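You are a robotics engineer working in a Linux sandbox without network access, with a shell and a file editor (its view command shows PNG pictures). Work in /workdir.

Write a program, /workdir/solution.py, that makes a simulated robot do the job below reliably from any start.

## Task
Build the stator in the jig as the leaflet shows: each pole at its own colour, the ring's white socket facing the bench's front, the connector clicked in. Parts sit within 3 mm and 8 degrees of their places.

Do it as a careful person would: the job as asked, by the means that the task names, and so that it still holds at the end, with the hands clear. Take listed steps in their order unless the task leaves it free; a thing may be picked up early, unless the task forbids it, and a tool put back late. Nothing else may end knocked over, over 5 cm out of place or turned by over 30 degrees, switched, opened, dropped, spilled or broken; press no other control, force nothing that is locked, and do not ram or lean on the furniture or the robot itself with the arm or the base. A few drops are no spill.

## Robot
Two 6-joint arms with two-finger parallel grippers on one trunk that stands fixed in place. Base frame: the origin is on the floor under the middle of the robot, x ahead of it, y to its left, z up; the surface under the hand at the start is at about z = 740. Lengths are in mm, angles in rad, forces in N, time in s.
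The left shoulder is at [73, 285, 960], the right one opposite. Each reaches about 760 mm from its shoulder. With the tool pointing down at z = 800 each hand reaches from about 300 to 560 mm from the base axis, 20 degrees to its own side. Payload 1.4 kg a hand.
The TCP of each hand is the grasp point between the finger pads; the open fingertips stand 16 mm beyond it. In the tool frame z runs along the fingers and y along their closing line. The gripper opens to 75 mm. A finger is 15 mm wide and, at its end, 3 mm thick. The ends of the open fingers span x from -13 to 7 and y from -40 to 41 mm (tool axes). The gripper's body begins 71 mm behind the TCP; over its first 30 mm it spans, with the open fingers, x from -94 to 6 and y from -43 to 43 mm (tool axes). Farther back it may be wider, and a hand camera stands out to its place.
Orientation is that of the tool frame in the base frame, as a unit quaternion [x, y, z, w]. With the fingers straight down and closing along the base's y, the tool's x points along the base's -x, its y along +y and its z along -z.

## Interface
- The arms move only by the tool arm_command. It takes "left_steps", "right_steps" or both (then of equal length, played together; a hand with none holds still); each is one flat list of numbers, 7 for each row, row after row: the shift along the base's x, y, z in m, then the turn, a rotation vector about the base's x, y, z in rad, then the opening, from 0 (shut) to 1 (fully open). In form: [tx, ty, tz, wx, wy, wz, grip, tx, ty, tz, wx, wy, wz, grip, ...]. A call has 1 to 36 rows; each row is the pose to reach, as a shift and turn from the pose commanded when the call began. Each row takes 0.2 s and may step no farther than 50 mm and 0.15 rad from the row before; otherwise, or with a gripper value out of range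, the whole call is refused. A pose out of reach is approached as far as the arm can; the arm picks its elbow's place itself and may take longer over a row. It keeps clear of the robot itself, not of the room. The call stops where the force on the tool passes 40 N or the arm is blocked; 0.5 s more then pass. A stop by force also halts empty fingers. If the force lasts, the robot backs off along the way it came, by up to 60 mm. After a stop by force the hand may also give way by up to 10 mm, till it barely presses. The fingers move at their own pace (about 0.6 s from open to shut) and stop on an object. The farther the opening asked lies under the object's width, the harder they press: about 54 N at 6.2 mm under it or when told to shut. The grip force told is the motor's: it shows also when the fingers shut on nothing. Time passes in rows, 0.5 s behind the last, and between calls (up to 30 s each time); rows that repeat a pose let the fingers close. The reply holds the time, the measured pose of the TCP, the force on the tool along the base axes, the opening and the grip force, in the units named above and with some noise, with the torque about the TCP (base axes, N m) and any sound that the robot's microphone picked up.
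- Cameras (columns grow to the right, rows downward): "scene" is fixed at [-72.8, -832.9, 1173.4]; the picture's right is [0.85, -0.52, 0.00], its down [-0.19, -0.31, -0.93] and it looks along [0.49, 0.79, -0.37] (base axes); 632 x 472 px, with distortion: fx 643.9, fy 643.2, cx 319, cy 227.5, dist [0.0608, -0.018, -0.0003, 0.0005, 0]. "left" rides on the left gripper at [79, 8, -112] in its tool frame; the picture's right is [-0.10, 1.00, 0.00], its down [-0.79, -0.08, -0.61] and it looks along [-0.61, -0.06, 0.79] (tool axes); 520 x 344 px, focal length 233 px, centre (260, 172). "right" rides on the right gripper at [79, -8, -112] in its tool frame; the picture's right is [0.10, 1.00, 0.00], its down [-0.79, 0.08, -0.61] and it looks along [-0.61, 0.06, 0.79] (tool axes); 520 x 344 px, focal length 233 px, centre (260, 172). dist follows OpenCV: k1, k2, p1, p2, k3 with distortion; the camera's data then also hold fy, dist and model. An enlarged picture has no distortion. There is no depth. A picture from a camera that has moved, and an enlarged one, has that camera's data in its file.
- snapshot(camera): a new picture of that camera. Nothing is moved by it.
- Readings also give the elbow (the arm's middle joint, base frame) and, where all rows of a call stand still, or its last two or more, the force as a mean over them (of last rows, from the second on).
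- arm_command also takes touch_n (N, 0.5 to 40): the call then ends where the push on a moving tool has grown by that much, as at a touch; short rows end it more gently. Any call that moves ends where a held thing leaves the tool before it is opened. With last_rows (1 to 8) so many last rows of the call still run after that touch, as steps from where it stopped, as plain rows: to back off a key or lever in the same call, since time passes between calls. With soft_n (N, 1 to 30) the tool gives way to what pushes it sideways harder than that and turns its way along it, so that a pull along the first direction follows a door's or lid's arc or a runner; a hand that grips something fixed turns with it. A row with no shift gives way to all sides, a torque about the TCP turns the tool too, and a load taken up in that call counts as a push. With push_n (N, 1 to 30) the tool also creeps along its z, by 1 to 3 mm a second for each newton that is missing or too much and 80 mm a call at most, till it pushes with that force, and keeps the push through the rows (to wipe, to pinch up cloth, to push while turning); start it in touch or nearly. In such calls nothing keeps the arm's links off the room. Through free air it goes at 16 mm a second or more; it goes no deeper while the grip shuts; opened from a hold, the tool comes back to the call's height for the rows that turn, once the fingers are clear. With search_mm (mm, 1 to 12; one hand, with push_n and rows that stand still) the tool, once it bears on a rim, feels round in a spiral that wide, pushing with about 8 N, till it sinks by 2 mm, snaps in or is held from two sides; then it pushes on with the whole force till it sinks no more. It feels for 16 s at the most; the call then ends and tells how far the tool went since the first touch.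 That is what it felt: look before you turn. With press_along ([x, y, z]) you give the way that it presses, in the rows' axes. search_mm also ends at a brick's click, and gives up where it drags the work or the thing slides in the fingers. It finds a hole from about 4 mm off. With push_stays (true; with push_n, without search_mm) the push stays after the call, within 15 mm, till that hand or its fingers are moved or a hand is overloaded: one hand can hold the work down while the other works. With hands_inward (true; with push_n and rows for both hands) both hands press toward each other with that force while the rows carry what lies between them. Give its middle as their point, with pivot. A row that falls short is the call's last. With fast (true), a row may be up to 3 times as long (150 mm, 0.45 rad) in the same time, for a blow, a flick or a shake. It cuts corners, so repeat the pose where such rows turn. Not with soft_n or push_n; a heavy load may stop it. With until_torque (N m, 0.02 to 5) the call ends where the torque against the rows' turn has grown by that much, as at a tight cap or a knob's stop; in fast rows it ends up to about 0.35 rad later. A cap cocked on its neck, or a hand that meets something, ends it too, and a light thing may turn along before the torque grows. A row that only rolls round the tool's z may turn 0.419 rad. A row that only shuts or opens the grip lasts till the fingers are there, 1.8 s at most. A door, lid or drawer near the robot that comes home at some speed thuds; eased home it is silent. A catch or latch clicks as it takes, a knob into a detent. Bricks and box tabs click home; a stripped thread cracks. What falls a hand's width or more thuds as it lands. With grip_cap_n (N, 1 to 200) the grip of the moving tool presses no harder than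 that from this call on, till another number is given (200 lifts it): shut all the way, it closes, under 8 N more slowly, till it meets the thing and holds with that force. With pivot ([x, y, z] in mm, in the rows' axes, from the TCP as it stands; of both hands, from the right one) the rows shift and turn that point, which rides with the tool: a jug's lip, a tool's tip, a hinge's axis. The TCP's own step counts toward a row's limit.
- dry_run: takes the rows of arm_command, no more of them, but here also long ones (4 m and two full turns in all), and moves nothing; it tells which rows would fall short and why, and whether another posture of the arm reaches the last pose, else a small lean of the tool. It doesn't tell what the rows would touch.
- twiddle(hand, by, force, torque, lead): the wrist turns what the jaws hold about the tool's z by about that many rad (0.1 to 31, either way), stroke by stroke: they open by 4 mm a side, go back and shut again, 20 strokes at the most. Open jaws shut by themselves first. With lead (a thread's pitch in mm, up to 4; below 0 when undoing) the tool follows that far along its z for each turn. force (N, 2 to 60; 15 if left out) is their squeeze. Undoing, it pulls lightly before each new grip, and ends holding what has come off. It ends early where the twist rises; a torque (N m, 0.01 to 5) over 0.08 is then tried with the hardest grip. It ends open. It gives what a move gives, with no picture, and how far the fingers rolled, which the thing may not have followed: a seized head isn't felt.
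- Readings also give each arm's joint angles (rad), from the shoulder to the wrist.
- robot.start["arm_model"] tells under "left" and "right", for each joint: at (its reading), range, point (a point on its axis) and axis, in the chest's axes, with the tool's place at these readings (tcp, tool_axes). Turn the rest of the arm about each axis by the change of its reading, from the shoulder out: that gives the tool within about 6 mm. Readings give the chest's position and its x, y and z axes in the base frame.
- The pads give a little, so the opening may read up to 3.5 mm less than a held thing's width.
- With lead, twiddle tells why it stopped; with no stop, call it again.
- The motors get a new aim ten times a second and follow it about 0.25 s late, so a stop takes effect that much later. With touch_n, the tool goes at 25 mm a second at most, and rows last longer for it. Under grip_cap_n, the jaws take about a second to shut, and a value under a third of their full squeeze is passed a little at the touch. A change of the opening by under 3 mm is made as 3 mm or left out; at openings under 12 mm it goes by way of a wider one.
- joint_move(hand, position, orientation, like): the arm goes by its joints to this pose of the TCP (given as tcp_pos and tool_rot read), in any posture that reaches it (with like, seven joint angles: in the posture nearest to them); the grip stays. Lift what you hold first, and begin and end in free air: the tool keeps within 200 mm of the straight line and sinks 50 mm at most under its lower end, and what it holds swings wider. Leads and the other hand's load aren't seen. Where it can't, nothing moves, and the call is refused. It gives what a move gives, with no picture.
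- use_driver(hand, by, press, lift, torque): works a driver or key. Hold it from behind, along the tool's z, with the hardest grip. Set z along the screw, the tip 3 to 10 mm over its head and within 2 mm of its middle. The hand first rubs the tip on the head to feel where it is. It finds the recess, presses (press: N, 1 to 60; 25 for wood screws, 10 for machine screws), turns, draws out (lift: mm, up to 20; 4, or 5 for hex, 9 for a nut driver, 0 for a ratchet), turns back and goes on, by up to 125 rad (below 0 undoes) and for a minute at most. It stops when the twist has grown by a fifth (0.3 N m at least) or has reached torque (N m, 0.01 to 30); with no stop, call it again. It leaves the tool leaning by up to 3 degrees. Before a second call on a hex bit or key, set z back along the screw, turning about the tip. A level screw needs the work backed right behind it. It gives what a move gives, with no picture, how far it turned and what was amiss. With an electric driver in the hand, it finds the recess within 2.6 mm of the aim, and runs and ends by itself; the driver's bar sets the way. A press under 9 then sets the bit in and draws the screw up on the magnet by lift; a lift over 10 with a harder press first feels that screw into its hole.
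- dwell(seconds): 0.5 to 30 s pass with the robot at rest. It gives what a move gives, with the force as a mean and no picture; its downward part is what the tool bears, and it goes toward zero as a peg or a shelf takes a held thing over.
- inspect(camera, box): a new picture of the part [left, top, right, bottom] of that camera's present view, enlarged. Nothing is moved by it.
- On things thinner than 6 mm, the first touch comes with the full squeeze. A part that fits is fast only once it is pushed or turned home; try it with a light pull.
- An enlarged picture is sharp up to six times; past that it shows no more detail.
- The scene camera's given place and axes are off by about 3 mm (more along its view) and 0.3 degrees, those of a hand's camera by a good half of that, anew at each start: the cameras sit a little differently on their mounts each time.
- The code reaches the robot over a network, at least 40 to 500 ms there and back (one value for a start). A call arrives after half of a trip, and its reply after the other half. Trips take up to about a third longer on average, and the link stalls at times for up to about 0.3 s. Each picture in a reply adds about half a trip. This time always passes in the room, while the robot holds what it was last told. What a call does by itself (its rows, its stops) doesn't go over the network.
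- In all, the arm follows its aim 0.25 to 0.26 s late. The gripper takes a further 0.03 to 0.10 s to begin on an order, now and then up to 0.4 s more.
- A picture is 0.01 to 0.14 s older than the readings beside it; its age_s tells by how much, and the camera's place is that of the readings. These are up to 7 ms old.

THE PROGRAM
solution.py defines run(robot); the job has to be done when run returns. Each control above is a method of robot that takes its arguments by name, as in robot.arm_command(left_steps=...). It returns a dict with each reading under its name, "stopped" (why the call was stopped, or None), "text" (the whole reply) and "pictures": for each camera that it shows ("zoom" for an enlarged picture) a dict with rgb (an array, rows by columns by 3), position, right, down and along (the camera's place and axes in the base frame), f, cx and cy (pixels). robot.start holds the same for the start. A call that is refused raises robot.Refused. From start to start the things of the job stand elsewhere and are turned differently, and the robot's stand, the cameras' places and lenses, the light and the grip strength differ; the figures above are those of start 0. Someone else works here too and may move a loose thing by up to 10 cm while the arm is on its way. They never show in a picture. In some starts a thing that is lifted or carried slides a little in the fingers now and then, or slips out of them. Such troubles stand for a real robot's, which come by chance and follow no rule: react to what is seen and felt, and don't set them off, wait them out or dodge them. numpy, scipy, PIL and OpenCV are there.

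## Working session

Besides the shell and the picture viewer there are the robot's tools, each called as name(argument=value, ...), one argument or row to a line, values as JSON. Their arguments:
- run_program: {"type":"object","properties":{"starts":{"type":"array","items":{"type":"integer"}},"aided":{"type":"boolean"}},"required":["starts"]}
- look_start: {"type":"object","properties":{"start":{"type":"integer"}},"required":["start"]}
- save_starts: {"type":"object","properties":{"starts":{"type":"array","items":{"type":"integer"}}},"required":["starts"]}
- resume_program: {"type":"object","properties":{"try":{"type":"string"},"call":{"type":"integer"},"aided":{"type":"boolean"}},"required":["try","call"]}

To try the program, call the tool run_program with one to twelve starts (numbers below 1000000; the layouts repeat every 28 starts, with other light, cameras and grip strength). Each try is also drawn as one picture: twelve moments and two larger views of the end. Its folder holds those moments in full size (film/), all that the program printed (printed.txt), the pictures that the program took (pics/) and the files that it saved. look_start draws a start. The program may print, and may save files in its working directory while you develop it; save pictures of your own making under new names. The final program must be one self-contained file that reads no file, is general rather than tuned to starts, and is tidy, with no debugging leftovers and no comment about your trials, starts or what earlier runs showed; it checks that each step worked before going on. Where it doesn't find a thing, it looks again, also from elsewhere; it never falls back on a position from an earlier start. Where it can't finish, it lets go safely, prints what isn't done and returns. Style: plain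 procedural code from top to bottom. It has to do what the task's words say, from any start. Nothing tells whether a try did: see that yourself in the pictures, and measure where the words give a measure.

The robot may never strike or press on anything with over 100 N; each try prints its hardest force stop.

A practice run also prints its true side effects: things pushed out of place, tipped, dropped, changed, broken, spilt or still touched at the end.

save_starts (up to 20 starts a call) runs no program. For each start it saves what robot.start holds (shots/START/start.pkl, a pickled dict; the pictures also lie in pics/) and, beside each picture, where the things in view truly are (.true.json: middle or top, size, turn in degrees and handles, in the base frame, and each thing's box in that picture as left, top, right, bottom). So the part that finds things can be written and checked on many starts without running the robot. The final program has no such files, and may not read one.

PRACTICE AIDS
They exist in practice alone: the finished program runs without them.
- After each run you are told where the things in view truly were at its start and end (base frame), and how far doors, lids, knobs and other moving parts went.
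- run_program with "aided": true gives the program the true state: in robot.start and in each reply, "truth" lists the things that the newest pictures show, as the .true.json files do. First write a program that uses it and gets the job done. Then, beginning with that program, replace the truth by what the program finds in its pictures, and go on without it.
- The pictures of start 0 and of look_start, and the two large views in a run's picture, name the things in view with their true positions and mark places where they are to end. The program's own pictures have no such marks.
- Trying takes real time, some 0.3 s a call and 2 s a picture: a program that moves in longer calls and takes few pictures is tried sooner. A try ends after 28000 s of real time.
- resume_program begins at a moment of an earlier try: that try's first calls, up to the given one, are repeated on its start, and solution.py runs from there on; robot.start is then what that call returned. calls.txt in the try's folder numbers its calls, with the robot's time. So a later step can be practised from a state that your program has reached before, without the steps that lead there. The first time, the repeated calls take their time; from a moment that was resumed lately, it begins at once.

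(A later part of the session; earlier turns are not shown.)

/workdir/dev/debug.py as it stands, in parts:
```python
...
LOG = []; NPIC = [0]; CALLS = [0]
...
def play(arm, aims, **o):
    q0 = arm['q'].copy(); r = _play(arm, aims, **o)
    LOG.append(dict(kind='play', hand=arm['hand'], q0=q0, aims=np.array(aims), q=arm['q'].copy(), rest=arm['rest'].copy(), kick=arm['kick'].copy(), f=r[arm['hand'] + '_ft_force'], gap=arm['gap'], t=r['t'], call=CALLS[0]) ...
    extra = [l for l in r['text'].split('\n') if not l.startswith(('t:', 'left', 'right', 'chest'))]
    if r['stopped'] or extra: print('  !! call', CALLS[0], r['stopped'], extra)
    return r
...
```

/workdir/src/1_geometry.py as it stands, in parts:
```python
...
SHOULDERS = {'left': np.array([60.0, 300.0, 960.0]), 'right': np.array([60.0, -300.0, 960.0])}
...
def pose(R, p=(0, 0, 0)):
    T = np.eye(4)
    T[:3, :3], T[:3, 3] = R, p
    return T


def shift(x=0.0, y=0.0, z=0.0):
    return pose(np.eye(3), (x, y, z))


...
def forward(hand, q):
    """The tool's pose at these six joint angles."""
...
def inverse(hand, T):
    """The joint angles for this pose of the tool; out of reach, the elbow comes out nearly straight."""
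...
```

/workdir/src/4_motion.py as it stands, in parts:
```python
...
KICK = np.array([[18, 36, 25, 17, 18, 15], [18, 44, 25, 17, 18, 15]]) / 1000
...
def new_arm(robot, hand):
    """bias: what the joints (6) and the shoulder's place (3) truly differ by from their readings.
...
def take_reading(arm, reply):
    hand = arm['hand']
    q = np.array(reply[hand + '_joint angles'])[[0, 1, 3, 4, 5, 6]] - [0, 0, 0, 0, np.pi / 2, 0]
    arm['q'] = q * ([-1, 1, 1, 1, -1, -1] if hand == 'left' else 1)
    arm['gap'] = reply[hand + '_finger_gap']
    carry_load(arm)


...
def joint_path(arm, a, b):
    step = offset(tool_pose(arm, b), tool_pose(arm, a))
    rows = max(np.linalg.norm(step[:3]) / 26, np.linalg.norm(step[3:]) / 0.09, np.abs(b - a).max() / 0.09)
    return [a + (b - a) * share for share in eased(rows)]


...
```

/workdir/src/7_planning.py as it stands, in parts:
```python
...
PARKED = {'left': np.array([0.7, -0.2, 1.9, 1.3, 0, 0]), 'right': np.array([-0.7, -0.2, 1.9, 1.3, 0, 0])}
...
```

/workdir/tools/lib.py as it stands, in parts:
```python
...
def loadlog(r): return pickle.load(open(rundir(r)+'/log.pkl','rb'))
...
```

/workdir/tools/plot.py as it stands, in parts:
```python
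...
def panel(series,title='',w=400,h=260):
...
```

```bash
cd /workdir && cat src/8_survey.py src/9_handling.py src/a_job.py dev/debug.py
```

```text
# ---------------------------------------------------------------- surveying

SURVEY = {'left': [(x, 130) for x in (290, 390, 490, 590)], 'right': [(x, -240) for x in (290, 390, 490, 590)]}


def vantage(arm, place, distance):
    """A pose of the tool from which its camera sees this place on the bench clear of the fingers, or None."""
    way = np.subtract(place[:2], SHOULDERS[arm['hand']][:2])
    sight = apply(arm['mount'], np.array([0, -0.4, 0.917]) * distance)
    for lean in np.radians(range(0, 50, 3)):
        R = rz(0.5 * np.arctan2(way[1], way[0])) @ ry(np.pi - lean)
        T = pose(R, np.r_[place[:2], BENCH_Z] - R @ sight)
        if within_reach(joints_for(arm, T), 0.06) and T[2, 3] > BENCH_Z + 100:
            return T
    return None


def calibrate_camera(arm):
    """Finds the fingertips in the camera, unless done before. Tells whether both are known."""
    rays = arm['fingertips']
    for side in {1, -1} - set(rays):
        ray = fingertip_ray(arm, side)
        if ray is not None:
            rays[side] = ray
            if len(rays) == 2:
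                seat_camera(arm, rays)
    return len(rays) == 2


def look_over(cell, arm, place, distance=320):
    """Looks at a place from above: at the jig, to learn the arm's true posture, at bare bench, and for what is
    missing. Tells whether it saw the jig."""
    T = vantage(arm, place, distance)
    if T is None:
        return False
    take_turn(cell, arm)
    arm['opening'] = FULL_GAP
    travel(cell, arm, T)
    view = whole_view(arm)
    places = likely_places(arm, view, 'jig') if calibrate_camera(arm) else []
    jig = identify(cell, arm, 'jig', places[0], cell['jig']) if places else None
    if jig and not cell['jig']:
        cell['jig'] = dict(jig, T=as_it_rests(jig))
        cell['things'].append(cell['jig'])
    if jig:
        correct_bias(arm, jig['T'], cell['jig']['T'])
        arm['set'] = True
    if arm['set']:
        view['T'] = tool_pose(arm) @ arm['mount']
        cell['bare'] = np.maximum(cell['bare'], from_above(arm, view, 0)[BENCH])
        find_missing(cell, arm, view)
    return bool(jig)


def find_jig(cell):
    """Finds the jig with each arm in turn."""
    for arm in reversed(cell['arms']):
        if not any(look_over(cell, arm, place) for place in ((450, -70), (500, -160), (500, 60), (340, -150), (340, 50))):
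            raise RuntimeError(f"the {arm['hand']} camera did not find the jig")


def survey(cell):
    """Looks over the whole bench, and again from other places while something is missing."""
    for again, aside in enumerate(((0, 0), (-40, 90), (45, -100))):
        for arm in cell['arms']:
            for place in SURVEY[arm['hand']]:
                if missing(cell) or not again:
                    look_over(cell, arm, np.add(place, aside))
    if missing(cell):
        raise RuntimeError('not found: ' + ', '.join(missing(cell)))
    map_ground(cell)


def find_again(cell, thing):
    """Looks for a thing that isn't where it was: round that place first, then everywhere."""
    cell['things'] = [other for other in cell['things'] if other is not thing]
    place = middle(thing)[:2]
    arms = sorted(cell['arms'], key=lambda arm: apart(tool_pose(arm), thing['T']))
    for arm, aside in itertools.product(arms, ((0, 0), (75, 0), (-50, 50), (-20, -80))):
        if missing(cell):
            look_over(cell, arm, np.clip(place + aside, (280, -480), (620, 480)))
    if missing(cell):
        survey(cell)


def set_up(robot):
    arms = [new_arm(robot, hand) for hand in SHOULDERS]
    cell = {'arms': arms, 'things': [], 'jig': None, 'bare': np.zeros(GRID.shape[:2]),
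            'ground': np.full(GRID.shape[:2], BENCH_Z + 60)}
    for arm in arms:
        park(cell, arm)
        whole_view(arm)
        calibrate_camera(arm)
    return cell


# ---------------------------------------------------------------- picking and fitting

GRIP_FORCE = 25
# The way into its seat for each kind: stations (outward, above) in the seat's frame, the last one just clear of
# the rim; how closely to line up there (mm and rad, along the seat's axes); and the height to let go at.
WAYS = {**{name: {'stations': [(8, 37), (6, 13), (0.4, 8.7)], 'slack': [0.6, 0.35, 0.8, 0.02, 0.025, 0.025],
                  'let go': height} for name, height in zip(POLES, (3, 5.3, 5.3))},
        'shell': {'stations': [(0, 31), (0, 21.5)], 'slack': [0.5, 0.5, 1, 0.02, 0.02, 1], 'let go': 2.5},
        'ring': {'stations': [(0, 16), (0, 6.5)], 'slack': [0.5, 0.5, 1, 0.02, 0.02, 0.03], 'let go': 1.8},
        'can': {'stations': [(0, 42), (0, 28)], 'slack': [0.45, 0.45, 1, 0.018, 0.018, 1], 'let go': 3},
        'connector': {'stations': [(-4, 22), (0, 6.7)], 'slack': [0.35, 0.35, 0.8, 0.03, 0.03, 0.02], 'let go': 3.3}}


def close_in(arm, now, goal, slack):
    """One move toward the goal, of a frame that rides with the tool. Tells whether it was there already."""
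    if np.abs(misfit(now, goal, slack)).max() < 1:
        return True
    if np.abs(misfit(now, goal, np.maximum(slack, [7, 7, 7, 0.04, 0.04, 0.08]))).max() > 1:
        glide(arm, goal @ inv(now) @ tool_pose(arm))
    else:
        tap(arm, now, goal, slack)
    return False


def reach_round(cell, arm, thing, grasp):
    """Lowers the open fingers round the thing. Tells whether they got there."""
    rider = inv(grasp['tool']) @ grasp['spot']
    play_x = 0.7 if grasp['width'] < 30 else 1.5
    for height, slack in ((grasp['depth'] + 4, [3, 2.5, 3, 0.04, 0.04, 0.06]), (0, [play_x, 1, 0.6, 0.035, 0.035, 0.04])):
        for attempt in range(12):
            if close_in(arm, tool_pose(arm) @ rider, shift(z=height) @ thing['T'] @ grasp['spot'],
                        np.array(slack) * (1 + attempt / 10)):
                break
            if not sight_thing(cell, arm, thing, 5) and not sight_thing(cell, arm, thing, 12):
                return False
        else:
            return False
    return True


def rise(arm, height):
    glide(arm, shift(z=height) @ tool_pose(arm))


def holds(arm, grasp):
    return grasp['width'] - 4.5 < arm['gap'] < grasp['width'] + 3


def let_go(arm, grasp, room=7):
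    arm['load'] = None
    set_opening(arm, grasp['width'] + room)
    rise(arm, grasp['depth'] + 16)


def pick(cell, arm, thing, grasp):
    """Takes the thing up. Tells whether the hand holds it."""
    take_turn(cell, arm)
    arm['opening'] = grasp['gap']
    travel(cell, arm, shift(z=grasp['depth'] + 24) @ as_it_rests(thing) @ grasp['tool'])
    if not sight_thing(cell, arm, thing, 18) or not reach_round(cell, arm, thing, grasp):
        rise(arm, 20)
        return False
    set_opening(arm, 0, grip_cap_n=GRIP_FORCE)
    thing['in hand'] = inv(tool_pose(arm)) @ thing['T']
    arm['load'] = thing
    if holds(arm, grasp):
        rise(arm, 12)
        if holds(arm, grasp) and sight_load(cell, arm, 4):
            return True
    let_go(arm, grasp)
    return False


def watch(cell, arm, search):
    return sight_jig(cell, arm, search) & (sight_load(cell, arm) or sight_load(cell, arm, 7))


def steer(cell, arm, goal, slack, tries):
    """Brings the held thing to a pose near the jig. Tells whether it got there."""
    for attempt in range(tries):
        if close_in(arm, arm['load']['T'], goal, np.array(slack) * (1 + attempt / 12)):
            return True
        if not watch(cell, arm, 4):
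            return False
    return False


def insert(cell, arm, seat, grasp):
    """Takes the held thing into its seat, deep enough to let go. Tells whether it is in."""
    thing = arm['load']
    way = WAYS[thing['kind']]
    stations = [seat @ shift(out, 0, above) for out, above in way['stations']]
    if not travel(cell, arm, stations[0] @ inv(thing['in hand'])) or not watch(cell, arm, 14):
        return False
    for station in stations[:-1]:
        steer(cell, arm, station, np.maximum(way['slack'], [2.5, 1.5, 4, 0.03, 0.03, 0.04]), 5)
    for attempt in range(4):
        steer(cell, arm, stations[-1], way['slack'], 12)
        stalls = 0
        while stalls < 3:
            height = (inv(seat) @ thing['T'])[2, 3]
            if height < way['let go']:
                return True
            goal = seat @ shift(way['stations'][-1][0], 0, max(height - 5, way['let go'] - 2))
            tap(arm, thing['T'], goal, np.array(way['slack']))
            if not watch(cell, arm, 4):
                return False
            stalls += height - (inv(seat) @ thing['T'])[2, 3] < 0.7
    return False


def set_down(cell, arm, goal, grasp):
    """Stands the held thing on the bench and lets go."""
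    thing = arm['load']
    if travel(cell, arm, shift(z=16) @ goal @ inv(thing['in hand'])) and holds(arm, grasp):
        sight_load(cell, arm, 5)
        glide(arm, shift(z=9) @ goal @ inv(thing['in hand']))
        glide(arm, shift(z=-7) @ goal @ inv(thing['in hand']), 3)
    let_go(arm, grasp, 16)


def is_seated(cell, arm, thing, seat):
    """Looks whether the thing sits in its seat."""
    thing['T'] = seat
    sight_jig(cell, arm, 6)
    return sight_thing(cell, arm, thing, 5) and np.abs(misfit(thing['T'], seat, [2, 2, 1.6, 0.1, 0.1, 0.12])).max() < 1


def seats_for(cell, kind):
    """The poses that would do for the next part of this kind."""
    jig = cell['jig']['T']
    if kind in POLES:
        taken = [thing['seat'] for thing in of_kind(cell, kind) if thing['seat'] is not None]
        pockets = [jig @ pocket(k) for k in range(POLES.index(kind), 9, 3)]
        return [T for T in pockets if all(apart(T, other) > 5 for other in taken)]
    if kind == 'ring':
        return [max([jig @ pose(rz(k * np.pi / 2), 26 * UP) for k in range(4)], key=lambda T: T[0, 0])]
    if kind == 'connector':
        return [of_kind(cell, 'ring')[0]['T'] @ SOCKET @ pose(rz(turn), UP) for turn in (0, np.pi)]
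    return [jig @ pose(rz(turn), {'shell': 7, 'can': 12}[kind] * UP) for turn in np.radians(range(0, 360, 30))]


def fit_one(cell, kind):
    """Gets one more part of this kind into the jig."""
    for attempt in range(8):
        plan = plan_move(cell, [thing for thing in of_kind(cell, kind) if thing['seat'] is None], seats_for(cell, kind))
        arm, thing, grasp, goal = plan['arm'], plan['thing'], plan['grasp'], plan['goal']
        if np.isinf(plan['effort']):
            raise RuntimeError(f'no hand can get at the {kind}')
        if pick(cell, arm, thing, grasp):
            if not plan['seat']:
                set_down(cell, arm, goal, grasp)
            elif insert(cell, arm, goal, grasp):
                let_go(arm, grasp)
                if is_seated(cell, arm, thing, goal) or kind == 'connector':
                    thing['seat'] = goal
                    return
                raise RuntimeError('not seated')
            elif holds(arm, grasp):
                raise RuntimeError('insertion failed')
            else:
                let_go(arm, grasp)
        if not sight_thing(cell, arm, thing, 10):
            find_again(cell, thing)
    raise RuntimeError(f'the {kind} would not go in')


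# ---------------------------------------------------------------- the job

def unseated(cell, kind):
    return KINDS[kind]['count'] - sum(thing['seat'] is not None for thing in of_kind(cell, kind))


def build(cell):
    for kind in (*POLES, 'shell', 'ring', 'can', 'connector'):
        while unseated(cell, kind):
            fit_one(cell, kind)


def run(robot):
    cell = set_up(robot)
    find_jig(cell)
    survey(cell)
    build(cell)


# ======== development hooks
import pickle, time, traceback
np.set_printoptions(precision=2, suppress=True, linewidth=200)
LOG = []; NPIC = [0]; CALLS = [0]
def deg(o): return np.r_[o[:3], np.degrees(o[3:])]
def draw(view, mesh, T, others=(), s=1.5, txt=''):
    im = cv2.resize(np.clip(view['rgb'], 0, 255).astype(np.uint8), None, fx=s, fy=s, interpolation=cv2.INTER_CUBIC)
    l = outline(view, mesh, T, others)
    if len(l['points']):
        uv = project(view, apply(T, l['points']))[0]; px, cl = trace(view, l, T, 2)
        for u, p, c in zip(uv, px, cl):
            ok = c > 0.15 and np.linalg.norm(u - p) < 1.2
            cv2.circle(im, tuple(int(x) for x in np.rint((u + .5) * s - .5)), 1, (0, 255, 0) if ok else (255, 0, 255), -1)
    cv2.putText(im, txt, (4, 14), 0, 0.5, (255, 255, 0), 1, 16)
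    return im
_measure, _play, _tap, _follow, _make_view = measure, play, tap, follow, make_view
LAST = {}
def make_view(picture, gain, T):
    NPIC[0] += 1
    LAST['pic'] = dict(n=NPIC[0], jpg=cv2.imencode('.jpg', picture['rgb'][..., ::-1], [1, 95, cv2.IMWRITE_JPEG_SAMPLING_FACTOR, cv2.IMWRITE_JPEG_SAMPLING_FACTOR_444])[1], f=picture['f'], cx=picture['cx'], cy=picture['cy'], gain=np.array(gain), T=T.copy(), call=CALLS[0])
    LOG.append(dict(kind='pic', **LAST['pic']))
    return _make_view(picture, gain, T)
def measure(cell, arm, thing, search, doubt, level=True):
    T0 = thing['T'].copy()
    T, q = _measure(cell, arm, thing, search, doubt, level)
    LOG.append(dict(kind='measure', n=NPIC[0], what=thing['kind'], T0=T0, T=T, q=q, search=search, doubt=doubt, level=level, tool=tool_pose(arm), gap=arm['gap'], hand=arm['hand'], joints=arm['q'].copy(), bias=arm['bias'].copy(), held=thing is arm['load'],
                    others=[(t['kind'], t['T'].copy()) for t in cell['things'] if t is not thing and apart(t['T'], T0) < 160]))
    print(f"    #{NPIC[0]} {thing['kind']} q={q:.2f}", deg(offset(T, T0)), ('in hand', (inv(tool_pose(arm)) @ T)[:3, 3]) if thing is arm['load'] else '')
    return T, q
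def play(arm, aims, **o):
    q0 = arm['q'].copy(); r = _play(arm, aims, **o)
    LOG.append(dict(kind='play', hand=arm['hand'], q0=q0, aims=np.array(aims), q=arm['q'].copy(), rest=arm['rest'].copy(), kick=arm['kick'].copy(), f=r[arm['hand'] + '_ft_force'], gap=arm['gap'], t=r['t'], call=CALLS[0]))
    extra = [l for l in r['text'].split('\n') if not l.startswith(('t:', 'left', 'right', 'chest'))]
    if r['stopped'] or extra: print('  !! call', CALLS[0], r['stopped'], extra)
    return r
def tap(arm, now, goal, slack):
    q0 = arm['q'].copy(); r = _tap(arm, now, goal, slack)
    print(f'   tap c{CALLS[0]} miss', deg(misfit(now, goal, 1)), 'want', np.rint((LOG[-1]['aims'][-1] - q0) * 1e3), 'got', np.rint((arm['q'] - q0) * 1e3), 'gap', arm['gap'])
    return r
def follow(arm, path):
    r = _follow(arm, path)
    print(f"   move c{CALLS[0]} t={LOG[-1]['t']} {arm['hand']} rows", len(path), 'to', tool_pose(arm)[:3, 3], 'err', np.rint((arm['q'] - path[-1]) * 1e3), (tool_pose(arm) - tool_pose(arm, path[-1]))[:3, 3], 'gap', arm['gap'])
    return r
_plan_move, _is_seated, _identify, _fit_one = plan_move, is_seated, identify, fit_one
def plan_move(cell, things, seats):
    t = time.time(); p = _plan_move(cell, things, seats); th = p['thing']
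    print(f"PLAN c{CALLS[0]}", th['kind'], middle(th), 'up', th['T'][2, :3], p['arm']['hand'], 'seat' if p['seat'] else 'bench', p['goal'][:3, 3], 'effort', round(p['effort'], 2), 'z', (as_it_rests(th) @ p['grasp']['tool'])[:3, 2], (p['goal'] @ p['grasp']['tool'])[:3, 2], 'q', joints_for(p['arm'], p['goal'] @ p['grasp']['tool']), round(time.time() - t, 1))
    return p
def is_seated(cell, arm, thing, seat):
    before = deg(offset(inv(seat) @ thing['T'], np.eye(4)))
    r = _is_seated(cell, arm, thing, seat); print(f'SEATED c{CALLS[0]}', thing['kind'], r, 'released at', before, 'now', deg(offset(inv(seat) @ thing['T'], np.eye(4)))); return r
def identify(cell, arm, kind, place, *a):
    global fit
    _fit = fit; res = []
    def fit(*a, **k):
        r = _fit(*a, **k); res.append(r); return r
    r = _identify(cell, arm, kind, place, *a); fit = _fit
    print(f'    #{NPIC[0]} identify', kind, place, r is not None, np.array([q for T, q in res]))
    if res:
        T, q = max(res, key=lambda x: x[1])
        LOG.append(dict(kind='measure', n=NPIC[0], what=kind, place=place, T=T, q=q, tool=tool_pose(arm), gap=arm['gap'], hand=arm['hand'], others=[(t['kind'], t['T'].copy()) for t in cell['things'] if apart(t['T'], T) < 160 and not (kind == 'jig' == t['kind'])]))
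    return r
def snap(cell):
    return pickle.dumps(dict(cell, bare=cell['bare'].astype(np.float16), ground=cell['ground'].astype(np.float16), arms=[{k: v for k, v in a.items() if k != 'robot'} for a in cell['arms']]))
def fit_one(cell, kind):
    import zlib
    LOG.append(dict(kind='state', call=CALLS[0], next=kind, cell=zlib.compress(snap(cell))))
    return _fit_one(cell, kind)
class Counter:
    def __init__(self, robot): self.r = robot
    def __getattr__(self, k):
        a = getattr(self.r, k)
        if k in ('arm_command', 'inspect', 'snapshot', 'dwell', 'dry_run', 'joint_move'): CALLS[0] += 1
        return a
_run = run
def run(robot):
    t = time.time(); c = time.process_time()
    try: _run(Counter(robot))
    except Exception: print(traceback.format_exc()[-600:])
    print('wall', round(time.time() - t), 'cpu', round(time.process_time() - c), 'calls', CALLS[0])
    pickle.dump(LOG, open('log.pkl', 'wb'))
```

```bash
cd /workdir && cat tools/lib.py tools/seg.sh tools/tapfit.py; ls runs runs/012*; grep -c tap runs/012*/printed.txt; grep -E "PLAN|SEATED|!!" runs/012*/printed.txt | cut -c1-220
```

```text
import os; os.environ["OPENBLAS_NUM_THREADS"]="1"
import sys, glob, pickle, time; sys.path[:0]=['/workdir/tools']
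from plot import panel, grid as pgrid
for _f in sorted(glob.glob('/workdir/src/*.py')): exec(compile(open(_f).read(),_f,'exec'))
np.set_printoptions(precision=2,suppress=True,linewidth=190)
_d=open('/workdir/dev/debug.py').read(); exec(_d[_d.index('def deg'):_d.index('_measure, _play')])
def rundir(r): return sorted(glob.glob(f'/workdir/runs/{r}*' if '_' not in r else f'/workdir/runs/{r.replace("_","_start") if "start" not in r else r}'))[0]
def loadlog(r): return pickle.load(open(rundir(r)+'/log.pkl','rb'))
def topic(e): return dict(rgb=cv2.imdecode(e['jpg'],1)[...,::-1],f=e['f'],cx=e['cx'],cy=e['cy'])
def toview(e): return make_view(topic(e),e['gain'],e['T'])
def others_of(m): return [moved(finger_mesh(m['gap']),m['tool'])]+[moved(KINDS[k]['mesh'],T) for k,T in m['others']]
#!/bin/bash
# run, first call, last call
f=$(ls -d /workdir/runs/$1* | head -1)/printed.txt
awk -v a=$2 -v b=$3 '{ if (match($0,/ c[0-9]+ /)) { c=substr($0,RSTART+2,RLENGTH-3)+0 } if (c>=a && c<=b) print }' $f | sed -E 's/\. / /g; s/\.\]/]/g; s/ +/ /g; s/\[ /[/g; s/array//; s/\(.in hand., /H/; s/[()]//g' | cut -c1-${4:-150}
exec(open('tools/lib.py').read())
from scipy.optimize import least_squares
ims=[]
for spec in sys.argv[1:]:
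    run,h,a,b=spec.split(',')
    L=loadlog(run); P=[e for e in L if e['kind']=='play']
    T=[e for e in P if e['hand']==h and int(a)<e['call']<int(b) and len(e['aims'])==4 and np.abs(e['aims'][1]-e['aims'][0]).max()>1e-3]
    F=[forward(h,e['aims'][1]+e.get('rest',0)) for e in T]; Q=np.array([e['q0'] for e in T]); G=np.array([e['q']-e['q0'] for e in T])*1e3
    def lead(x): return (np.array([inverse(h,nudged(f,x[:6]*[1,1,1,1e-3,1e-3,1e-3])) for f in F])-Q)*1e3
    k0=np.array([[18, 36, 25, 17, 18, 15], [18, 44, 25, 17, 18, 15]]); g0=np.array([1.0, 0.72, 0.9, 0.58, 0.62, 0.57])
    def pred(x):
        s=lead(x); k=k0+x[6:18].reshape(2,6)
        return (g0+x[18:]*.03)*(np.logaddexp(0,s-k[0])-np.logaddexp(0,-s-k[1]))
    r=least_squares(lambda x:np.r_[(pred(x)-G).ravel(),x*0.1],np.zeros(24),loss='soft_l1',f_scale=2)
    print(spec,len(T),'offset',r.x[:6],'kick',(k0+r.x[6:18].reshape(2,6)).round().tolist(),'give',g0+r.x[18:]*.03,'rms',np.std(pred(r.x)-G,0),'before',np.std(pred(r.x*0)-G,0))
    S=lead(r.x)
    for j in range(6): ims.append(panel([(S[:,j],G[:,j],'.'),(S[:,j],pred(r.x)[:,j],'.')],f'{spec} j{j+1}',w=300,h=220))
pgrid(ims,6,'tmp/a.png')
runs:
002_start0
003_start0
004_start0
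004_start28
005_start0
006_start56
007_start56
008_start112
008_start84
009_start0
010_start0
011_start0
012_start0

runs/012_start0:
calls.txt
film
film.png
log.pkl
pics
printed.txt
solution.py
158
PLAN c52 red pole [328.88 -38.16 754.72] up [0.01 0.01 1.  ] right seat [ 426.55 -132.46  754.  ] effort 0.28 z [ 0.  0. -1.] [ 0.  0. -1.] q [ 0.51  0.73  1.61  0.77 -0.01 -1.05] 0.1
SEATED c108 red pole True released at [ 0.42 -0.38  0.15 -0.26 -0.49  0.51] now [ 0.66 -1.32 -1.04 -0.87 -0.27  0.87]
PLAN c108 red pole [427.82   0.14 753.56] up [-0.01 -0.    1.  ] right seat [ 456.43 -150.5   754.  ] effort 0.45 z [ 0.  0. -1.] [ 0.  0. -1.] q [ 0.36  0.87  1.35  0.9  -0.01 -0.14] 0.0
SEATED c181 red pole True released at [ 0.47 -0.25 -0.09  0.82  0.14 -0.09] now [ 0.68  0.59  0.3  -0.08 -0.09  0.05]
PLAN c181 red pole [516.89 112.36 752.46] up [ 0.   -0.01  1.  ] left seat [ 457.11 -115.6   754.  ] effort 3.12 z [ 0.09  0.33 -0.94] [ 0.29 -0.18 -0.94] q [-0.85  1.2   0.69  0.85 -0.09 -0.3 ] 1.3
SEATED c260 red pole True released at [ 0.69  0.58  0.06 -0.66  0.87  0.41] now [ 0.71  0.8  -0.    0.49 -0.04  0.31]
PLAN c260 yellow pole [301.22  12.64 754.15] up [0.01 0.01 1.  ] right seat [ 443.59 -112.95  754.  ] effort 0.48 z [-0.04 -0.08 -1.  ] [-0.09 -0.01 -1.  ] q [ 0.41  0.97  1.17  1.06 -0.03  0.25] 0.1
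SEATED c307 yellow pole True released at [ 0.15 -0.13  3.67 -1.7   1.24 -1.1 ] now [ 0.01 -0.42 -0.22  0.02 -0.09 -0.  ]
PLAN c307 yellow pole [498.6  -27.06 753.13] up [0. 0. 1.] right seat [ 465.5  -140.11  754.  ] effort 1.25 z [ 0.11  0.23 -0.97] [ 0.09  0.24 -0.97] q [ 0.36  0.69  1.64  0.61 -0.2  -0.82] 0.0
  !! call 323 stopped in row 7 (right hand): the held thing left the tool; the commanded pose is now the measured one ['stopped in row 7 (right hand): the held thing left the tool; the commanded pose is now the measured 
PLAN c329 yellow pole [496.56 -18.22 754.49] up [-0.    0.01  1.  ] right seat [ 465.5  -140.11  754.  ] effort 1.25 z [ 0.16  0.21 -0.97] [ 0.09  0.24 -0.97] q [ 0.36  0.69  1.64  0.61 -0.2  -0.82] 0.0
SEATED c377 yellow pole True released at [-0.07 -0.18  0.25 -0.44  2.34 -0.5 ] now [-0.03 -0.04 -0.33  0.02 -0.02  0.73]
PLAN c377 yellow pole [540.25 -27.72 752.69] up [-0. -0.  1.] left seat [ 431.01 -145.51  754.  ] effort 4.38 z [ 0.18 -0.47 -0.87] [ 0.31 -0.39 -0.87] q [-0.9   1.05  1.    0.48 -0.   -0.01] 1.2
SEATED c473 yellow pole True released at [ 0.26 -0.08  0.17  1.17  0.85  0.56] now [ 0.51 -0.45 -0.04 -0.03  0.13  0.3 ]
PLAN c473 blue pole [395.63 -46.46 753.27] up [ 0.   -0.01  1.  ] right seat [ 431.52 -119.61  754.  ] effort 1.46 z [-0.18  0.19 -0.97] [-0.17 -0.19 -0.97] q [ 0.51  1.11  0.94  1.31  0.08 -0.33] 0.1
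SEATED c559 blue pole True released at [ 0.34  0.25  3.27 -0.85  1.    0.01] now [ 0.35  0.36 -0.42 -0.01  0.01 -1.65]
PLAN c559 blue pole [261.08   4.79 755.94] up [0.01 0.01 1.  ] right seat [ 465.76 -126.33  754.  ] effort 1.99 z [-0.13  0.32 -0.94] [ 0.11 -0.32 -0.94] q [0.44 0.77 1.48 0.9  0.35 1.69] 0.0
SEATED c611 blue pole True released at [ 0.3   0.08  4.04  0.01  1.51 -0.09] now [-0.5   0.75  0.98 -0.6   0.09  0.1 ]
PLAN c611 blue pole [360.76  66.24 753.41] up [-0.   -0.01  1.  ] left seat [ 442.82 -152.63  754.  ] effort 4.71 z [ 0.24 -0.44 -0.87] [ 0.49 -0.1  -0.87] q [-0.96  1.22  0.65  0.78 -0.35 -0.7 ] 1.5
PLAN c642 blue pole [351.05  62.89 751.51] up [0. 0. 1.] left seat [ 442.82 -152.63  754.  ] effort 4.7 z [ 0.24 -0.44 -0.87] [ 0.49 -0.1  -0.87] q [-0.96  1.22  0.65  0.78 -0.35 -0.7 ] 1.6
SEATED c726 blue pole True released at [-0.19 -0.03  4.98  1.88  0.42  0.12] now [ 0.06 -0.07  0.01  0.08 -0.04  1.64]
PLAN c726 shell [ 268.32 -343.27  752.52] up [-0.01 -0.01  1.  ] right seat [ 446.7  -132.85  761.  ] effort 0.19 z [ 0.  0. -1.] [ 0.  0. -1.] q [ 0.48  0.81  1.47  0.83  0.   -0.82] 0.8
```

```bash
cd /workdir && cat dev/exp.py dev/e11.py; sed -n 1,12p runs/012*/calls.txt | cut -c1-300
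```

```text
CAM={'right':pose(Rot.from_rotvec([-0.535,-0.483,1.4145]).as_matrix(),[79.9,-6.35,-111.8]),'left':pose(Rot.from_rotvec([-0.4973,-0.5476,1.6012]).as_matrix(),[79.75,7.8,-110.9])}
S={}
LOG=[]
def begin(robot):
    S['robot']=robot
    S['cmd']={h:read_pose(robot.start,h) for h in BASE}
    S['grip']={h:1. for h in BASE}
    S['r']={h:robot.start for h in BASE}
def send(h,Ts,tag='',**kw):
    C=S['cmd'][h]
    rows=[list((T[:3,3]-C[:3,3])/1000)+list(rv(T[:3,:3]@C[:3,:3].T))+[S['grip'][h]] for T in Ts]
    r=S['robot'].arm_command(**{h+'_steps':[float(x) for x in np.ravel(rows)]},**kw)
    S['cmd'][h]=Ts[-1]; S['r'][h]=r
    if r['stopped']: print('STOP',r['text'])
    LOG.append(dict(kind='move',hand=h,cmd=Ts[-1],r=r,tag=tag,n=len(Ts)))
    return r
def go(h,T,hold=0,tag='',v=25,w=0.12,**kw):
    C=S['cmd'][h]; d=T[:3,3]-C[:3,3]; o=rv(T[:3,:3]@C[:3,:3].T)
    n=int(max(np.linalg.norm(d)/v,np.linalg.norm(o)/w))+1
    Ts=[pose(Rot.from_rotvec(o*k/n).as_matrix()@C[:3,:3],C[:3,3]+d*k/n) for k in range(1,n+1)]+[T]*hold
    for i in range(0,len(Ts),36): r=send(h,Ts[i:i+36],tag,**kw)
    return r
def tool(p,yaw=0,tilt=0,roll=0): return pose(rz(np.radians(yaw))@ry(np.pi+np.radians(tilt))@rx(np.radians(roll)),p)
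def zoom(h,P,half,tag=''):
    v=(inv(read_pose(S['r'][h],h)@CAM[h])@np.r_[P,1])[:3]
    u=260+233.1*v[0]/v[2]; w=172+233.1*v[1]/v[2]; s=half*233.1/v[2]
    u=np.clip(u,1.51*s,520-1.51*s); w=np.clip(w,s,344-s)
    q=S['robot'].inspect(camera=h,box=[float(x) for x in (u-s*1.51,w-s,u+s*1.51,w+s)])
    LOG.append(dict(kind='pic',hand=h,pic=q['pictures']['zoom'],tag=tag,cmd=S['cmd'][h],r=S['r'][h]))
def szoom(P,half,tag=''):
    c=S['robot'].start['pictures']['scene']
    v=(inv(cam_pose(c))@np.r_[P,1])[:3]
    u=c['cx']+c['f']*v[0]/v[2]; w=c['cy']+c['f']*v[1]/v[2]; s=half*c['f']/v[2]
    q=S['robot'].inspect(camera='scene',box=[float(x) for x in (u-s*1.34,w-s,u+s*1.34,w+s)])
    LOG.append(dict(kind='pic',hand='scene',pic=q['pictures']['zoom'],tag=tag))
def save(): pickle.dump(LOG,open('log.pkl','wb'))
def run(robot):
    cell = set_up(robot)
    find_jig(cell)
    survey(cell)
    for t in cell['things']:
        T = as_it_rests(t); print(t['kind'], middle(t), round(np.degrees(np.arctan2(T[1, 0], T[0, 0]))), t['T'][2, :3])
    J = cell['jig']['T']
    for c, kind in enumerate(POLES):
        seats = [J @ pocket(k) for k in range(c, 9, 3)]
        for n in range(3):
            plans = [(best_transfer(cell, t, seats), t) for t in of_kind(cell, kind) if t['seat'] is None]
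            (cost, arm, grasp, k), thing = min(plans, key=lambda p: p[0][0])
            print('PLAN', kind, [round(p[0][0], 2) for p in plans], arm['hand'], middle(thing), seats[k][:3, 3], (thing['T'] @ grasp['tool'])[:3, 2])
            if cost > 1e3: break
            if not pick(cell, arm, thing, grasp): print('PICK FAILED'); return
            ok = insert(cell, arm, seats[k], grasp)
            print('INSERT', ok, deg(misfit(seats[k], thing['T'], 1)))
            let_go(arm, grasp)
            thing['seat'] = seats.pop(k); thing['T'] = thing['seat']
            sight_jig(cell, arm, 6); sight_thing(cell, arm, thing, 6)
            print('SEATED', deg(misfit(thing['seat'], thing['T'], 1)))
            if not ok: return
1 0.1 s inspect
2 0.1 s inspect
3 5.1 s arm_command
4 5.2 s snapshot
5 5.3 s inspect
6 5.3 s inspect
7 8.6 s arm_command
8 8.6 s snapshot
9 8.7 s inspect
10 8.8 s inspect
11 13.7 s arm_command
12 13.7 s snapshot
```

```bash
cd /workdir && tools/seg.sh 012 52 260 170 | grep -E "tap|move|PLAN" | cut -c1-140 | head -90
```

```text
PLAN c52 red pole [328.88 -38.16 754.72] up [0.01 0.01 1 ] right seat [426.55 -132.46 754 ] effort 0.28 z [0 0 -1] [0 0 -1] q [0.51 0.73 1.6
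 move c53 t=64.8 right rows 24 to [328.19 -42.51 805.75] err [-2 -10 17 -8 -3 -0] [-1.73 -2.63 -0.25] gap 28.3
 move c55 t=66.9 right rows 5 to [334.3 -41.74 786.3 ] err [-2 1 3 -5 -1 -1] [0.09 -0.64 -1.22] gap 28.3
 move c57 t=68.8 right rows 4 to [331.02 -43.23 772.33] err [1 4 7 2 -2 -2] [-3.09 -2.56 -2.69] gap 28.3
 tap c59 miss [-2.39 -3.56 -2.87 0.81 -0.15 0.01] want [0 -9 0 -10 -4 0] got [-2 -18 0 -9 -5 0] gap 28.3
 tap c61 miss [0.46 1.22 3.31 -0.47 0.68 0 ] want [0 9 0 -2 0 0] got [0 11 0 0 0 0] gap 28.3
 move c64 t=75.5 right rows 4 to [333.76 -39.86 788.25] err [0 -1 -7 8 0 0] [0.62 0.72 1.89] gap 13.4
 move c66 t=78.2 right rows 8 to [418.25 -134.73 824.11] err [0 -0 3 -1 -1 -1] [-0.77 -0.02 -0.67] gap 13.4
 tap c69 miss [3.06 3.14 1.47 0.33 -0.06 -0.29] want [0 -7 8 8 6 6] got [2 -16 18 14 7 5] gap 13.4
 tap c72 miss [-3.01 -1.43 -1.17 -0.4 0.49 -0.07] want [0 2 0 -12 0 -2] got [0 0 0 -14 0 -2] gap 13.4
 move c75 t=84.0 right rows 6 to [418.52 -135.6 800.09] err [2 -6 15 -7 1 1] [-2.5 -0.86 -0.69] gap 13.4
 move c78 t=86.0 right rows 4 to [425.95 -134.41 796.08] err [-0 -6 6 -0 -0 -0] [-1.09 -0.59 0.92] gap 13.4
 tap c81 miss [-0.31 -2.3 -1.57 0.39 -0.8 0.51] want [0 3 0 -6 -10 -9] got [0 1 0 -7 -8 -9] gap 13.4
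 tap c84 miss [0.25 -0.13 -5 1.06 -0.88 0.09] want [0 12 0 -9 0 5] got [0 6 2 -12 0 5] gap 13.4
 tap c87 miss [1.79 0.79 -5 1.33 -1.07 0.32] want [0 13 0 0 -2 -12] got [-2 1 -3 5 -2 -8] gap 13.4
 tap c90 miss [1.87 0.71 -5 1.34 -0.94 -0.09] want [0 13 0 -3 0 9] got [2 0 0 0 2 8] gap 13.4
 tap c93 miss [1.86 0.74 -5 1.27 -1.01 0.3 ] want [0 13 0 0 -3 -11] got [0 2 -4 2 -2 -7] gap 13.4
 tap c96 miss [1.92 0.7 1.26 1.29 -0.87 -0.08] want [0 -3 0 8 0 11] got [2 -7 7 3 2 14] gap 13.4
 tap c99 miss [-0.44 -0.32 -5 1.16 -0.76 0.7 ] want [0 12 0 -10 0 -5] got [-2 11 2 -10 1 -8] gap 13.4
 tap c102 miss [0.13 -0.43 -3.48 1.28 -0.29 -0.02] want [0 8 0 -6 -2 0] got [0 7 0 -7 -1 1] gap 13.4
 move c106 t=102.8 right rows 6 to [426.54 -134.29 811.68] err [0 -2 1 1 0 0] [-0.32 -0.18 0.64] gap 21.6
PLAN c108 red pole [427.82 0.14 753.56] up [-0.01 -0 1 ] right seat [456.43 -150.5 754 ] effort 0.45 z [0 0 -1] [0 0 -1] q [0.36 0.87 1.35 0
 move c109 t=109.5 right rows 27 to [425.7 0.77 806.18] err [0 1 -3 5 2 -4] [-0.52 -0.6 0.18] gap 28.6
 move c111 t=111.6 right rows 5 to [422.53 4.56 783.41] err [-3 5 1 4 -1 1] [-1.05 -2.04 -2.24] gap 28.6
 move c113 t=113.4 right rows 4 to [422.32 4.37 773.12] err [-1 -10 21 -13 -2 2] [-1.63 -1.32 -0.36] gap 28.6
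 move c116 t=117.2 right rows 4 to [422.57 3.98 784.66] err [-1 3 -1 2 0 -0] [-0.3 -0.77 -0.91] gap 13.4
 move c118 t=122.4 right rows 20 to [455.03 -159.33 824.48] err [2 0 7 3 4 3] [-2.89 -0.75 -1.27] gap 13.4
 tap c121 miss [0.95 4.77 0.26 0.87 -0.6 -0.39] want [0 0 -5 -12 3 8] got [0 0 -18 -7 3 6] gap 13.4
 tap c124 miss [-1.19 -2.94 -3.17 -0.52 -0.09 -0.01] want [0 8 0 6 -2 2] got [0 18 0 9 -2 1] gap 13.4
 tap c127 miss [0.34 2.52 3.29 0.96 -0.46 -0 ] want [0 -9 0 -4 0 0] got [0 0 0 0 0 0] gap 13.4
 tap c130 miss [0.27 2.13 3.37 0.93 -0.46 0.01] want [0 -9 0 -2 0 0] got [-2 -2 0 -7 0 -1] gap 13.4
 move c133 t=131.3 right rows 5 to [456.87 -156.4 800.58] err [0 5 -5 4 0 1] [-0.17 -0.09 -0.72] gap 13.4
 tap c136 miss [-2.8 0.39 0.3 0.26 -0.06 0.25] want [6 0 0 0 0 3] got [4 0 0 4 0 4] gap 13.4
 tap c139 miss [-4.98 0.06 -4.03 0.39 -0.12 0.03] want [7 9 0 -4 -8 10] got [8 17 -2 -2 -9 12] gap 13.4
 tap c142 miss [0.76 1.59 2.38 1.01 -0.7 0.37] want [0 -7 0 0 0 -11] got [2 -1 0 -2 0 -10] gap 13.4
 tap c145 miss [0.36 1.61 2.29 0.89 -0.67 -0.24] want [0 -7 0 0 0 -2] got [2 -2 0 0 0 -2] gap 13.4
 tap c148 miss [0.21 1.17 1.28 0.94 -0.63 -0.31] want [0 -3 0 -2 0 0] got [-2 -5 0 -3 0 0] gap 13.4
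 tap c151 miss [-0.24 -1.51 -0.53 0.42 -0.55 -0.36] want [0 2 0 4 0 2] got [0 7 -2 8 0 3] gap 13.4
 tap c154 miss [0.44 2.01 1.38 1.1 -0.65 -0.11] want [0 -4 0 -4 0 -3] got [0 -4 0 -5 0 -3] gap 13.4
 tap c157 miss [-0.05 -0.22 -5 0.67 -0.53 -0.3 ] want [0 11 0 -7 0 2] got [0 7 0 -12 0 2] gap 13.4
 tap c160 miss [-0.21 -1.9 -4.18 -0.23 -0.38 -0.14] want [0 10 0 0 0 0] got [2 2 0 0 2 0] gap 13.4
 tap c163 miss [-0.25 -1.89 -4.21 -0.16 -0.31 -0.11] want [0 10 0 0 0 0] got [0 0 0 0 0 0] gap 13.4
 tap c166 miss [-0.28 -1.85 -4.22 -0.19 -0.31 -0.13] want [0 10 0 0 0 0] got [-2 0 0 0 0 0] gap 13.4
 tap c169 miss [-0.3 -1.88 3.51 -0.22 -0.3 -0.12] want [0 -7 0 12 0 1] got [0 -7 0 9 0 1] gap 13.4
 tap c172 miss [-0.15 -1.15 0.63 -0.09 -0.26 0.02] want [0 0 0 4 0 0] got [0 0 0 2 -2 0] gap 13.4
 tap c175 miss [-0.01 -0.38 -5 0.08 -0.34 0.03] want [0 11 0 -7 0 0] got [0 19 0 -9 2 2] gap 13.4
 move c179 t=158.3 right rows 6 to [453.36 -153.07 809.01] err [-2 4 1 0 -0 -0] [-0.77 -1.18 -1.95] gap 21.6
PLAN c181 red pole [516.89 112.36 752.46] up [0 -0.01 1 ] left seat [457.11 -115.6 754 ] effort 3.12 z [0.09 0.33 -0.94] [0.29 -0.18 -0.94] 
 move c182 t=164.5 right rows 18 to [223.63 -423.13 1004.86] err [2 -11 2 2 -2 -0] [-0.62 1.44 1.58] gap 21.6
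 move c183 t=169.9 left rows 22 to [521.15 106.14 806.41] err [3 16 -28 1 8 1] [5.21 -2.08 -0.67] gap 28.3
 move c185 t=172.2 left rows 6 to [508.05 107.24 781.79] err [1 1 7 -4 3 -1] [-1.36 0.74 -2.19] gap 28.3
 move c187 t=174.2 left rows 4 to [508.54 107.02 771.42] err [-1 -0 -1 6 -3 -2] [-1 0.43 0.36] gap 28.3
 tap c189 miss [0.01 -1.15 -0.09 0.23 0.31 0.09] want [0 0 0 -4 0 -4] got [0 0 0 -4 0 -5] gap 28.3
 move c192 t=179.5 left rows 4 to [508.27 108.21 778.99] err [2 4 8 -5 0 2] [-1.53 1.75 -3.67] gap 13.4
 move c194 t=186.9 left rows 32 to [456.65 -107.44 825.44] err [-1 2 -3 2 1 -0] [-0.57 -0.54 -0.37] gap 13.4
 move c197 t=188.8 left rows 3 to [455.8 -104.81 822.51] err [2 1 10 -6 0 4] [0.09 1.35 -3.28] gap 13.4
 move c200 t=191.2 left rows 5 to [454.11 -108.85 801.35] err [-3 -12 26 -12 0 -2] [-2.05 -0.27 -0.48] gap 13.4
 tap c203 miss [2.88 -4.94 0.43 0.76 0.08 -0.2 ] want [9 0 0 -14 6 12] got [9 0 -28 -5 5 11] gap 13.4
 move c206 t=194.3 left rows 1 to [460.9 -112.43 813.95] err [1 13 -52 22 -3 5] [3.77 -1.93 7 ] gap 13.4
 tap c237 miss [-2.89 6.04 -5 3.06 -0.59 -0.06] want [0 0 14 6 20 -6] got [-2 25 -87 51 19 -10] gap 13.4
 tap c240 miss [0.98 5.55 -5 3.21 -1.77 -0.08] want [0 0 14 8 4 5] got [3 0 43 2 0 7] gap 13.4
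 tap c243 miss [-2.39 -5.48 -5 0.41 -0.96 0.16] want [0 11 0 -27 0 -13] got [-1 0 35 -44 0 -14] gap 13.4
 tap c246 miss [-0.61 -1.82 -5 0.72 -1.26 -0.58] want [0 10 0 -13 0 1] got [-2 26 -49 5 0 0] gap 13.4
 tap c249 miss [0.85 2.88 -5 1.73 -1.58 -0.57] want [0 5 8 0 3 13] got [-5 37 -54 33 6 7] gap 13.4
 tap c252 miss [-0.47 1.19 -5 1.2 -1.19 0.55] want [0 9 0 -2 0 -13] got [1 -4 11 -8 -2 -14] gap 13.4
 tap c255 miss [0.52 0.56 -5 1.2 -1.47 -0.66] want [0 9 0 -4 0 9] got [4 0 26 -23 -4 10] gap 13.4
PLAN c260 yellow pole [301.22 12.64 754.15] up [0.01 0.01 1 ] right seat [443.59 -112.95 754 ] effort 0.48 z [-0.04 -0.08 -1 ] [-0.09 -0.01 
```

```bash
cd /workdir && cat > tools/tapfit2.py <<'E'
exec(open('tools/lib.py').read())
from scipy.optimize import least_squares
ims=[]
for spec in sys.argv[1:]:
    run,h,a,b=spec.split(',')
    L=loadlog(run); P=[e for e in L if e['kind']=='play']
    T=[e for e in P if e['hand']==h and int(a)<e['call']<int(b) and len(e['aims'])==4 and np.abs(e['aims'][1]-e['aims'][0]).max()>1e-3]
    F=[forward(h,e['aims'][1]+e.get('rest',0)) for e in T]; Q=np.array([e['q0'] for e in T]); G=np.array([e['q']-e['q0'] for e in T])*1e3
    def lead(x): return (np.array([inverse(h,shift(*x[:3])@f@pose(Rot.from_rotvec(x[3:6]*1e-3).as_matrix())) for f in F])-Q)*1e3
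    k0=np.array([[18, 36, 25, 17, 18, 15], [18, 44, 25, 17, 18, 15]]); g0=np.array([1.0, 0.72, 0.9, 0.58, 0.62, 0.57])
    def pred(x):
        s=lead(x); k=k0+x[6:18].reshape(2,6)
        return (g0+x[18:]*.03)*(np.logaddexp(0,s-k[0])-np.logaddexp(0,-s-k[1]))
    r=least_squares(lambda x:np.r_[(pred(x)-G).ravel(),x*0.3],np.zeros(24),loss='soft_l1',f_scale=2,diff_step=None,x_scale=1.0)
    print(spec,len(T),'offset',r.x[:6],'kick',(k0+r.x[6:18].reshape(2,6)).round().tolist(),'give',g0+r.x[18:]*.03,'rms',np.std(pred(r.x)-G,0),'before',np.std(pred(r.x*0)-G,0))
    S=lead(r.x)
    for j in range(6): ims.append(panel([(S[:,j],G[:,j],'.'),(S[:,j],pred(r.x)[:,j],'.')],f'{spec} j{j+1}',w=300,h=220))
pgrid(ims,6,'tmp/a.png')
E
python3 tools/tapfit2.py 012,right,0,322 012,right,324,800 012,left,0,800; cat dev/e9.py dev/e10.py; cat mk.sh
```

```text
012,right,0,322 43 offset [-0.55 -0.92  4.38  3.87  0.82 -2.1 ] kick [[21.0, 34.0, 28.0, 27.0, 21.0, 12.0], [19.0, 63.0, 24.0, 9.0, 16.0, 18.0]] give [1.02 1.06 1.53 0.53 0.57 0.51] rms [1.31 4.21 2.51 2.89 1.1  1.44] before [1.43 5.96 3.54 2.85 1.15 1.57]
012,right,324,800 57 offset [-0.4  -2.96  1.4  -1.43  1.64  2.22] kick [[16.0, 21.0, 32.0, 17.0, 18.0, 13.0], [20.0, 62.0, 17.0, 14.0, 20.0, 22.0]] give [1.   0.87 1.37 0.56 0.5  0.6 ] rms [1.24 4.6  4.89 3.75 1.3  1.62] before [1.36 5.4  6.05 4.24 1.61 1.76]
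012,left,0,800 58 offset [-0.14 -0.82 -0.16 -0.93 -0.28  0.29] kick [[18.0, 36.0, 25.0, 17.0, 18.0, 15.0], [18.0, 44.0, 25.0, 17.0, 18.0, 15.0]] give [1.   0.71 0.9  0.57 0.62 0.58] rms [ 1.83  9.65 20.98  9.67  1.64  2.5 ] before [ 1.91 10.13 22.4  10.57  1.8   2.58]
PARK = {'left': np.array([0.7, -0.2, 1.9, 1.3, 0, 0]), 'right': np.array([-0.7, -0.2, 1.9, 1.3, 0, 0])}
SURVEY = {'right': [(265, -240, 970, 0), (375, -240, 970, 0), (470, -240, 940, 5), (520, -240, 930, 15)],
          'left': [(265, 130, 970, 0), (365, 130, 960, 2), (450, 130, 940, 8), (500, 140, 930, 18)]}
def run(robot):
    arms = {h: new_arm(robot, h) for h in SHOULDERS}
    follow(arms['right'], joint_path(arms['right'], arms['right']['q'], PARK['right']))
    for h, arm in arms.items():
        for x, y, z, t in SURVEY[h]:
            q = joints_for(arm, pose(ry(np.pi - np.radians(t)), (x, y, z)))
            follow(arm, joint_path(arm, arm['q'], q))
            v = whole_view(arm)
            rays = {side: fingertip_ray(arm, side) for side in (1, -1)}
            print(rays, arm['gain'])
            if all(r is not None for r in rays.values()):
                seat_camera(arm, rays); print('mount', arm['mount'][:3, 3])
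        follow(arm, joint_path(arm, arm['q'], PARK[h]))
def run(robot):
    cell = set_up(robot)
    find_jig(cell)
    cell['bare'][:] = 0
    survey(cell)
    for t in cell['things']:
        T = as_it_rests(t); print(t['kind'], middle(t), round(np.degrees(np.arctan2(T[1, 0], T[0, 0]))), t['T'][2, :3])
    for a in cell['arms']: print(a['bias'] * np.r_[[1e3] * 6, 1, 1, 1], a['mount'][:3, 3])
    LOG.append(dict(kind='cell', things=cell['things'], bare=cell['bare'].astype(np.float16), ground=cell['ground'].astype(np.float32), arms=[{k: v for k, v in a.items() if k != 'robot'} for a in cell['arms']]))
_identify = identify
def identify(cell, arm, kind, place):
    global fit
    _fit = fit; res = []
    def fit(*a, **k):
        r = _fit(*a, **k); res.append(r); return r
    t = time.time()
    r = _identify(cell, arm, kind, place); fit = _fit
    print(f'    #{NPIC[0]} identify', kind, place, r is not None, np.array([q for T, q in res]), round(time.time() - t, 1))
    if res:
        T, q = max(res, key=lambda x: x[1])
        LOG.append(dict(kind='measure', n=NPIC[0], what=kind, place=place, T=T, q=q, tool=tool_pose(arm), gap=arm['gap'], hand=arm['hand'], others=[(t['kind'], t['T'].copy()) for t in cell['things'] if apart(t['T'], T) < 160]))
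    return r
#!/bin/sh
cd /workdir && cat src/*.py "$@" dev/debug.py > solution.py && python3 -c "exec(open('solution.py').read())"
```

```bash
cd /workdir && cat > dev/e13.py <<'E'
def sync(arm, q):
    T = forward(arm['hand'], q)
    r = arm['robot'].joint_move(hand=arm['hand'], position=T[:3, 3].tolist(), orientation=Rot.from_matrix(T[:3, :3]).as_quat().tolist())
    take_reading(arm, r); arm['aim'] = q
    print('sync', r['t'], r['stopped'], np.rint((arm['q'] - q) * 1e3), [l for l in r['text'].split('\n') if not l.startswith(('t:', 'left', 'right', 'chest'))])
def run(robot):
    rng = np.random.default_rng(0)
    arms = {h: new_arm(robot, h) for h in SHOULDERS}
    for a in arms.values(): sync(a, PARKED[a['hand']])
    for n, (h, q0) in enumerate((('right', [0.4, 0.65, 1.45, 1.0, 0, 0]), ('left', [-0.85, 1.0, 0.69, 0.9, -0.1, -0.3]), ('left', [-0.85, 0.85, 1.0, 0.9, -0.1, -0.3]))):
        arm = arms[h]; q0 = np.array(q0)
        print(forward(h, q0)[:3, 3])
        play(arm, joint_path(arm, arm['q'], q0) + [q0]); print('arrive', np.rint((arm['q'] - q0) * 1e3))
        for i in range(110):
            q = arm['q']
            sign = np.where(rng.random(6) < 0.5 + np.clip((q0 - q) / 0.05, -0.45, 0.45), 1, -1)
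            size = sign * (KICK[(sign < 0).astype(int), np.arange(6)] + rng.uniform(-6, 14, 6))
            use = np.eye(6)[1 + i % 3] if i < 66 else rng.random(6) < 0.6
            play(arm, [q, q, q + size * use, q, q]); LOG[-1].update(exp=n, i=i)
        if n != 1: sync(arm, PARKED[h])
E
./mk.sh dev/e13.py
```

```text
(no output)
```

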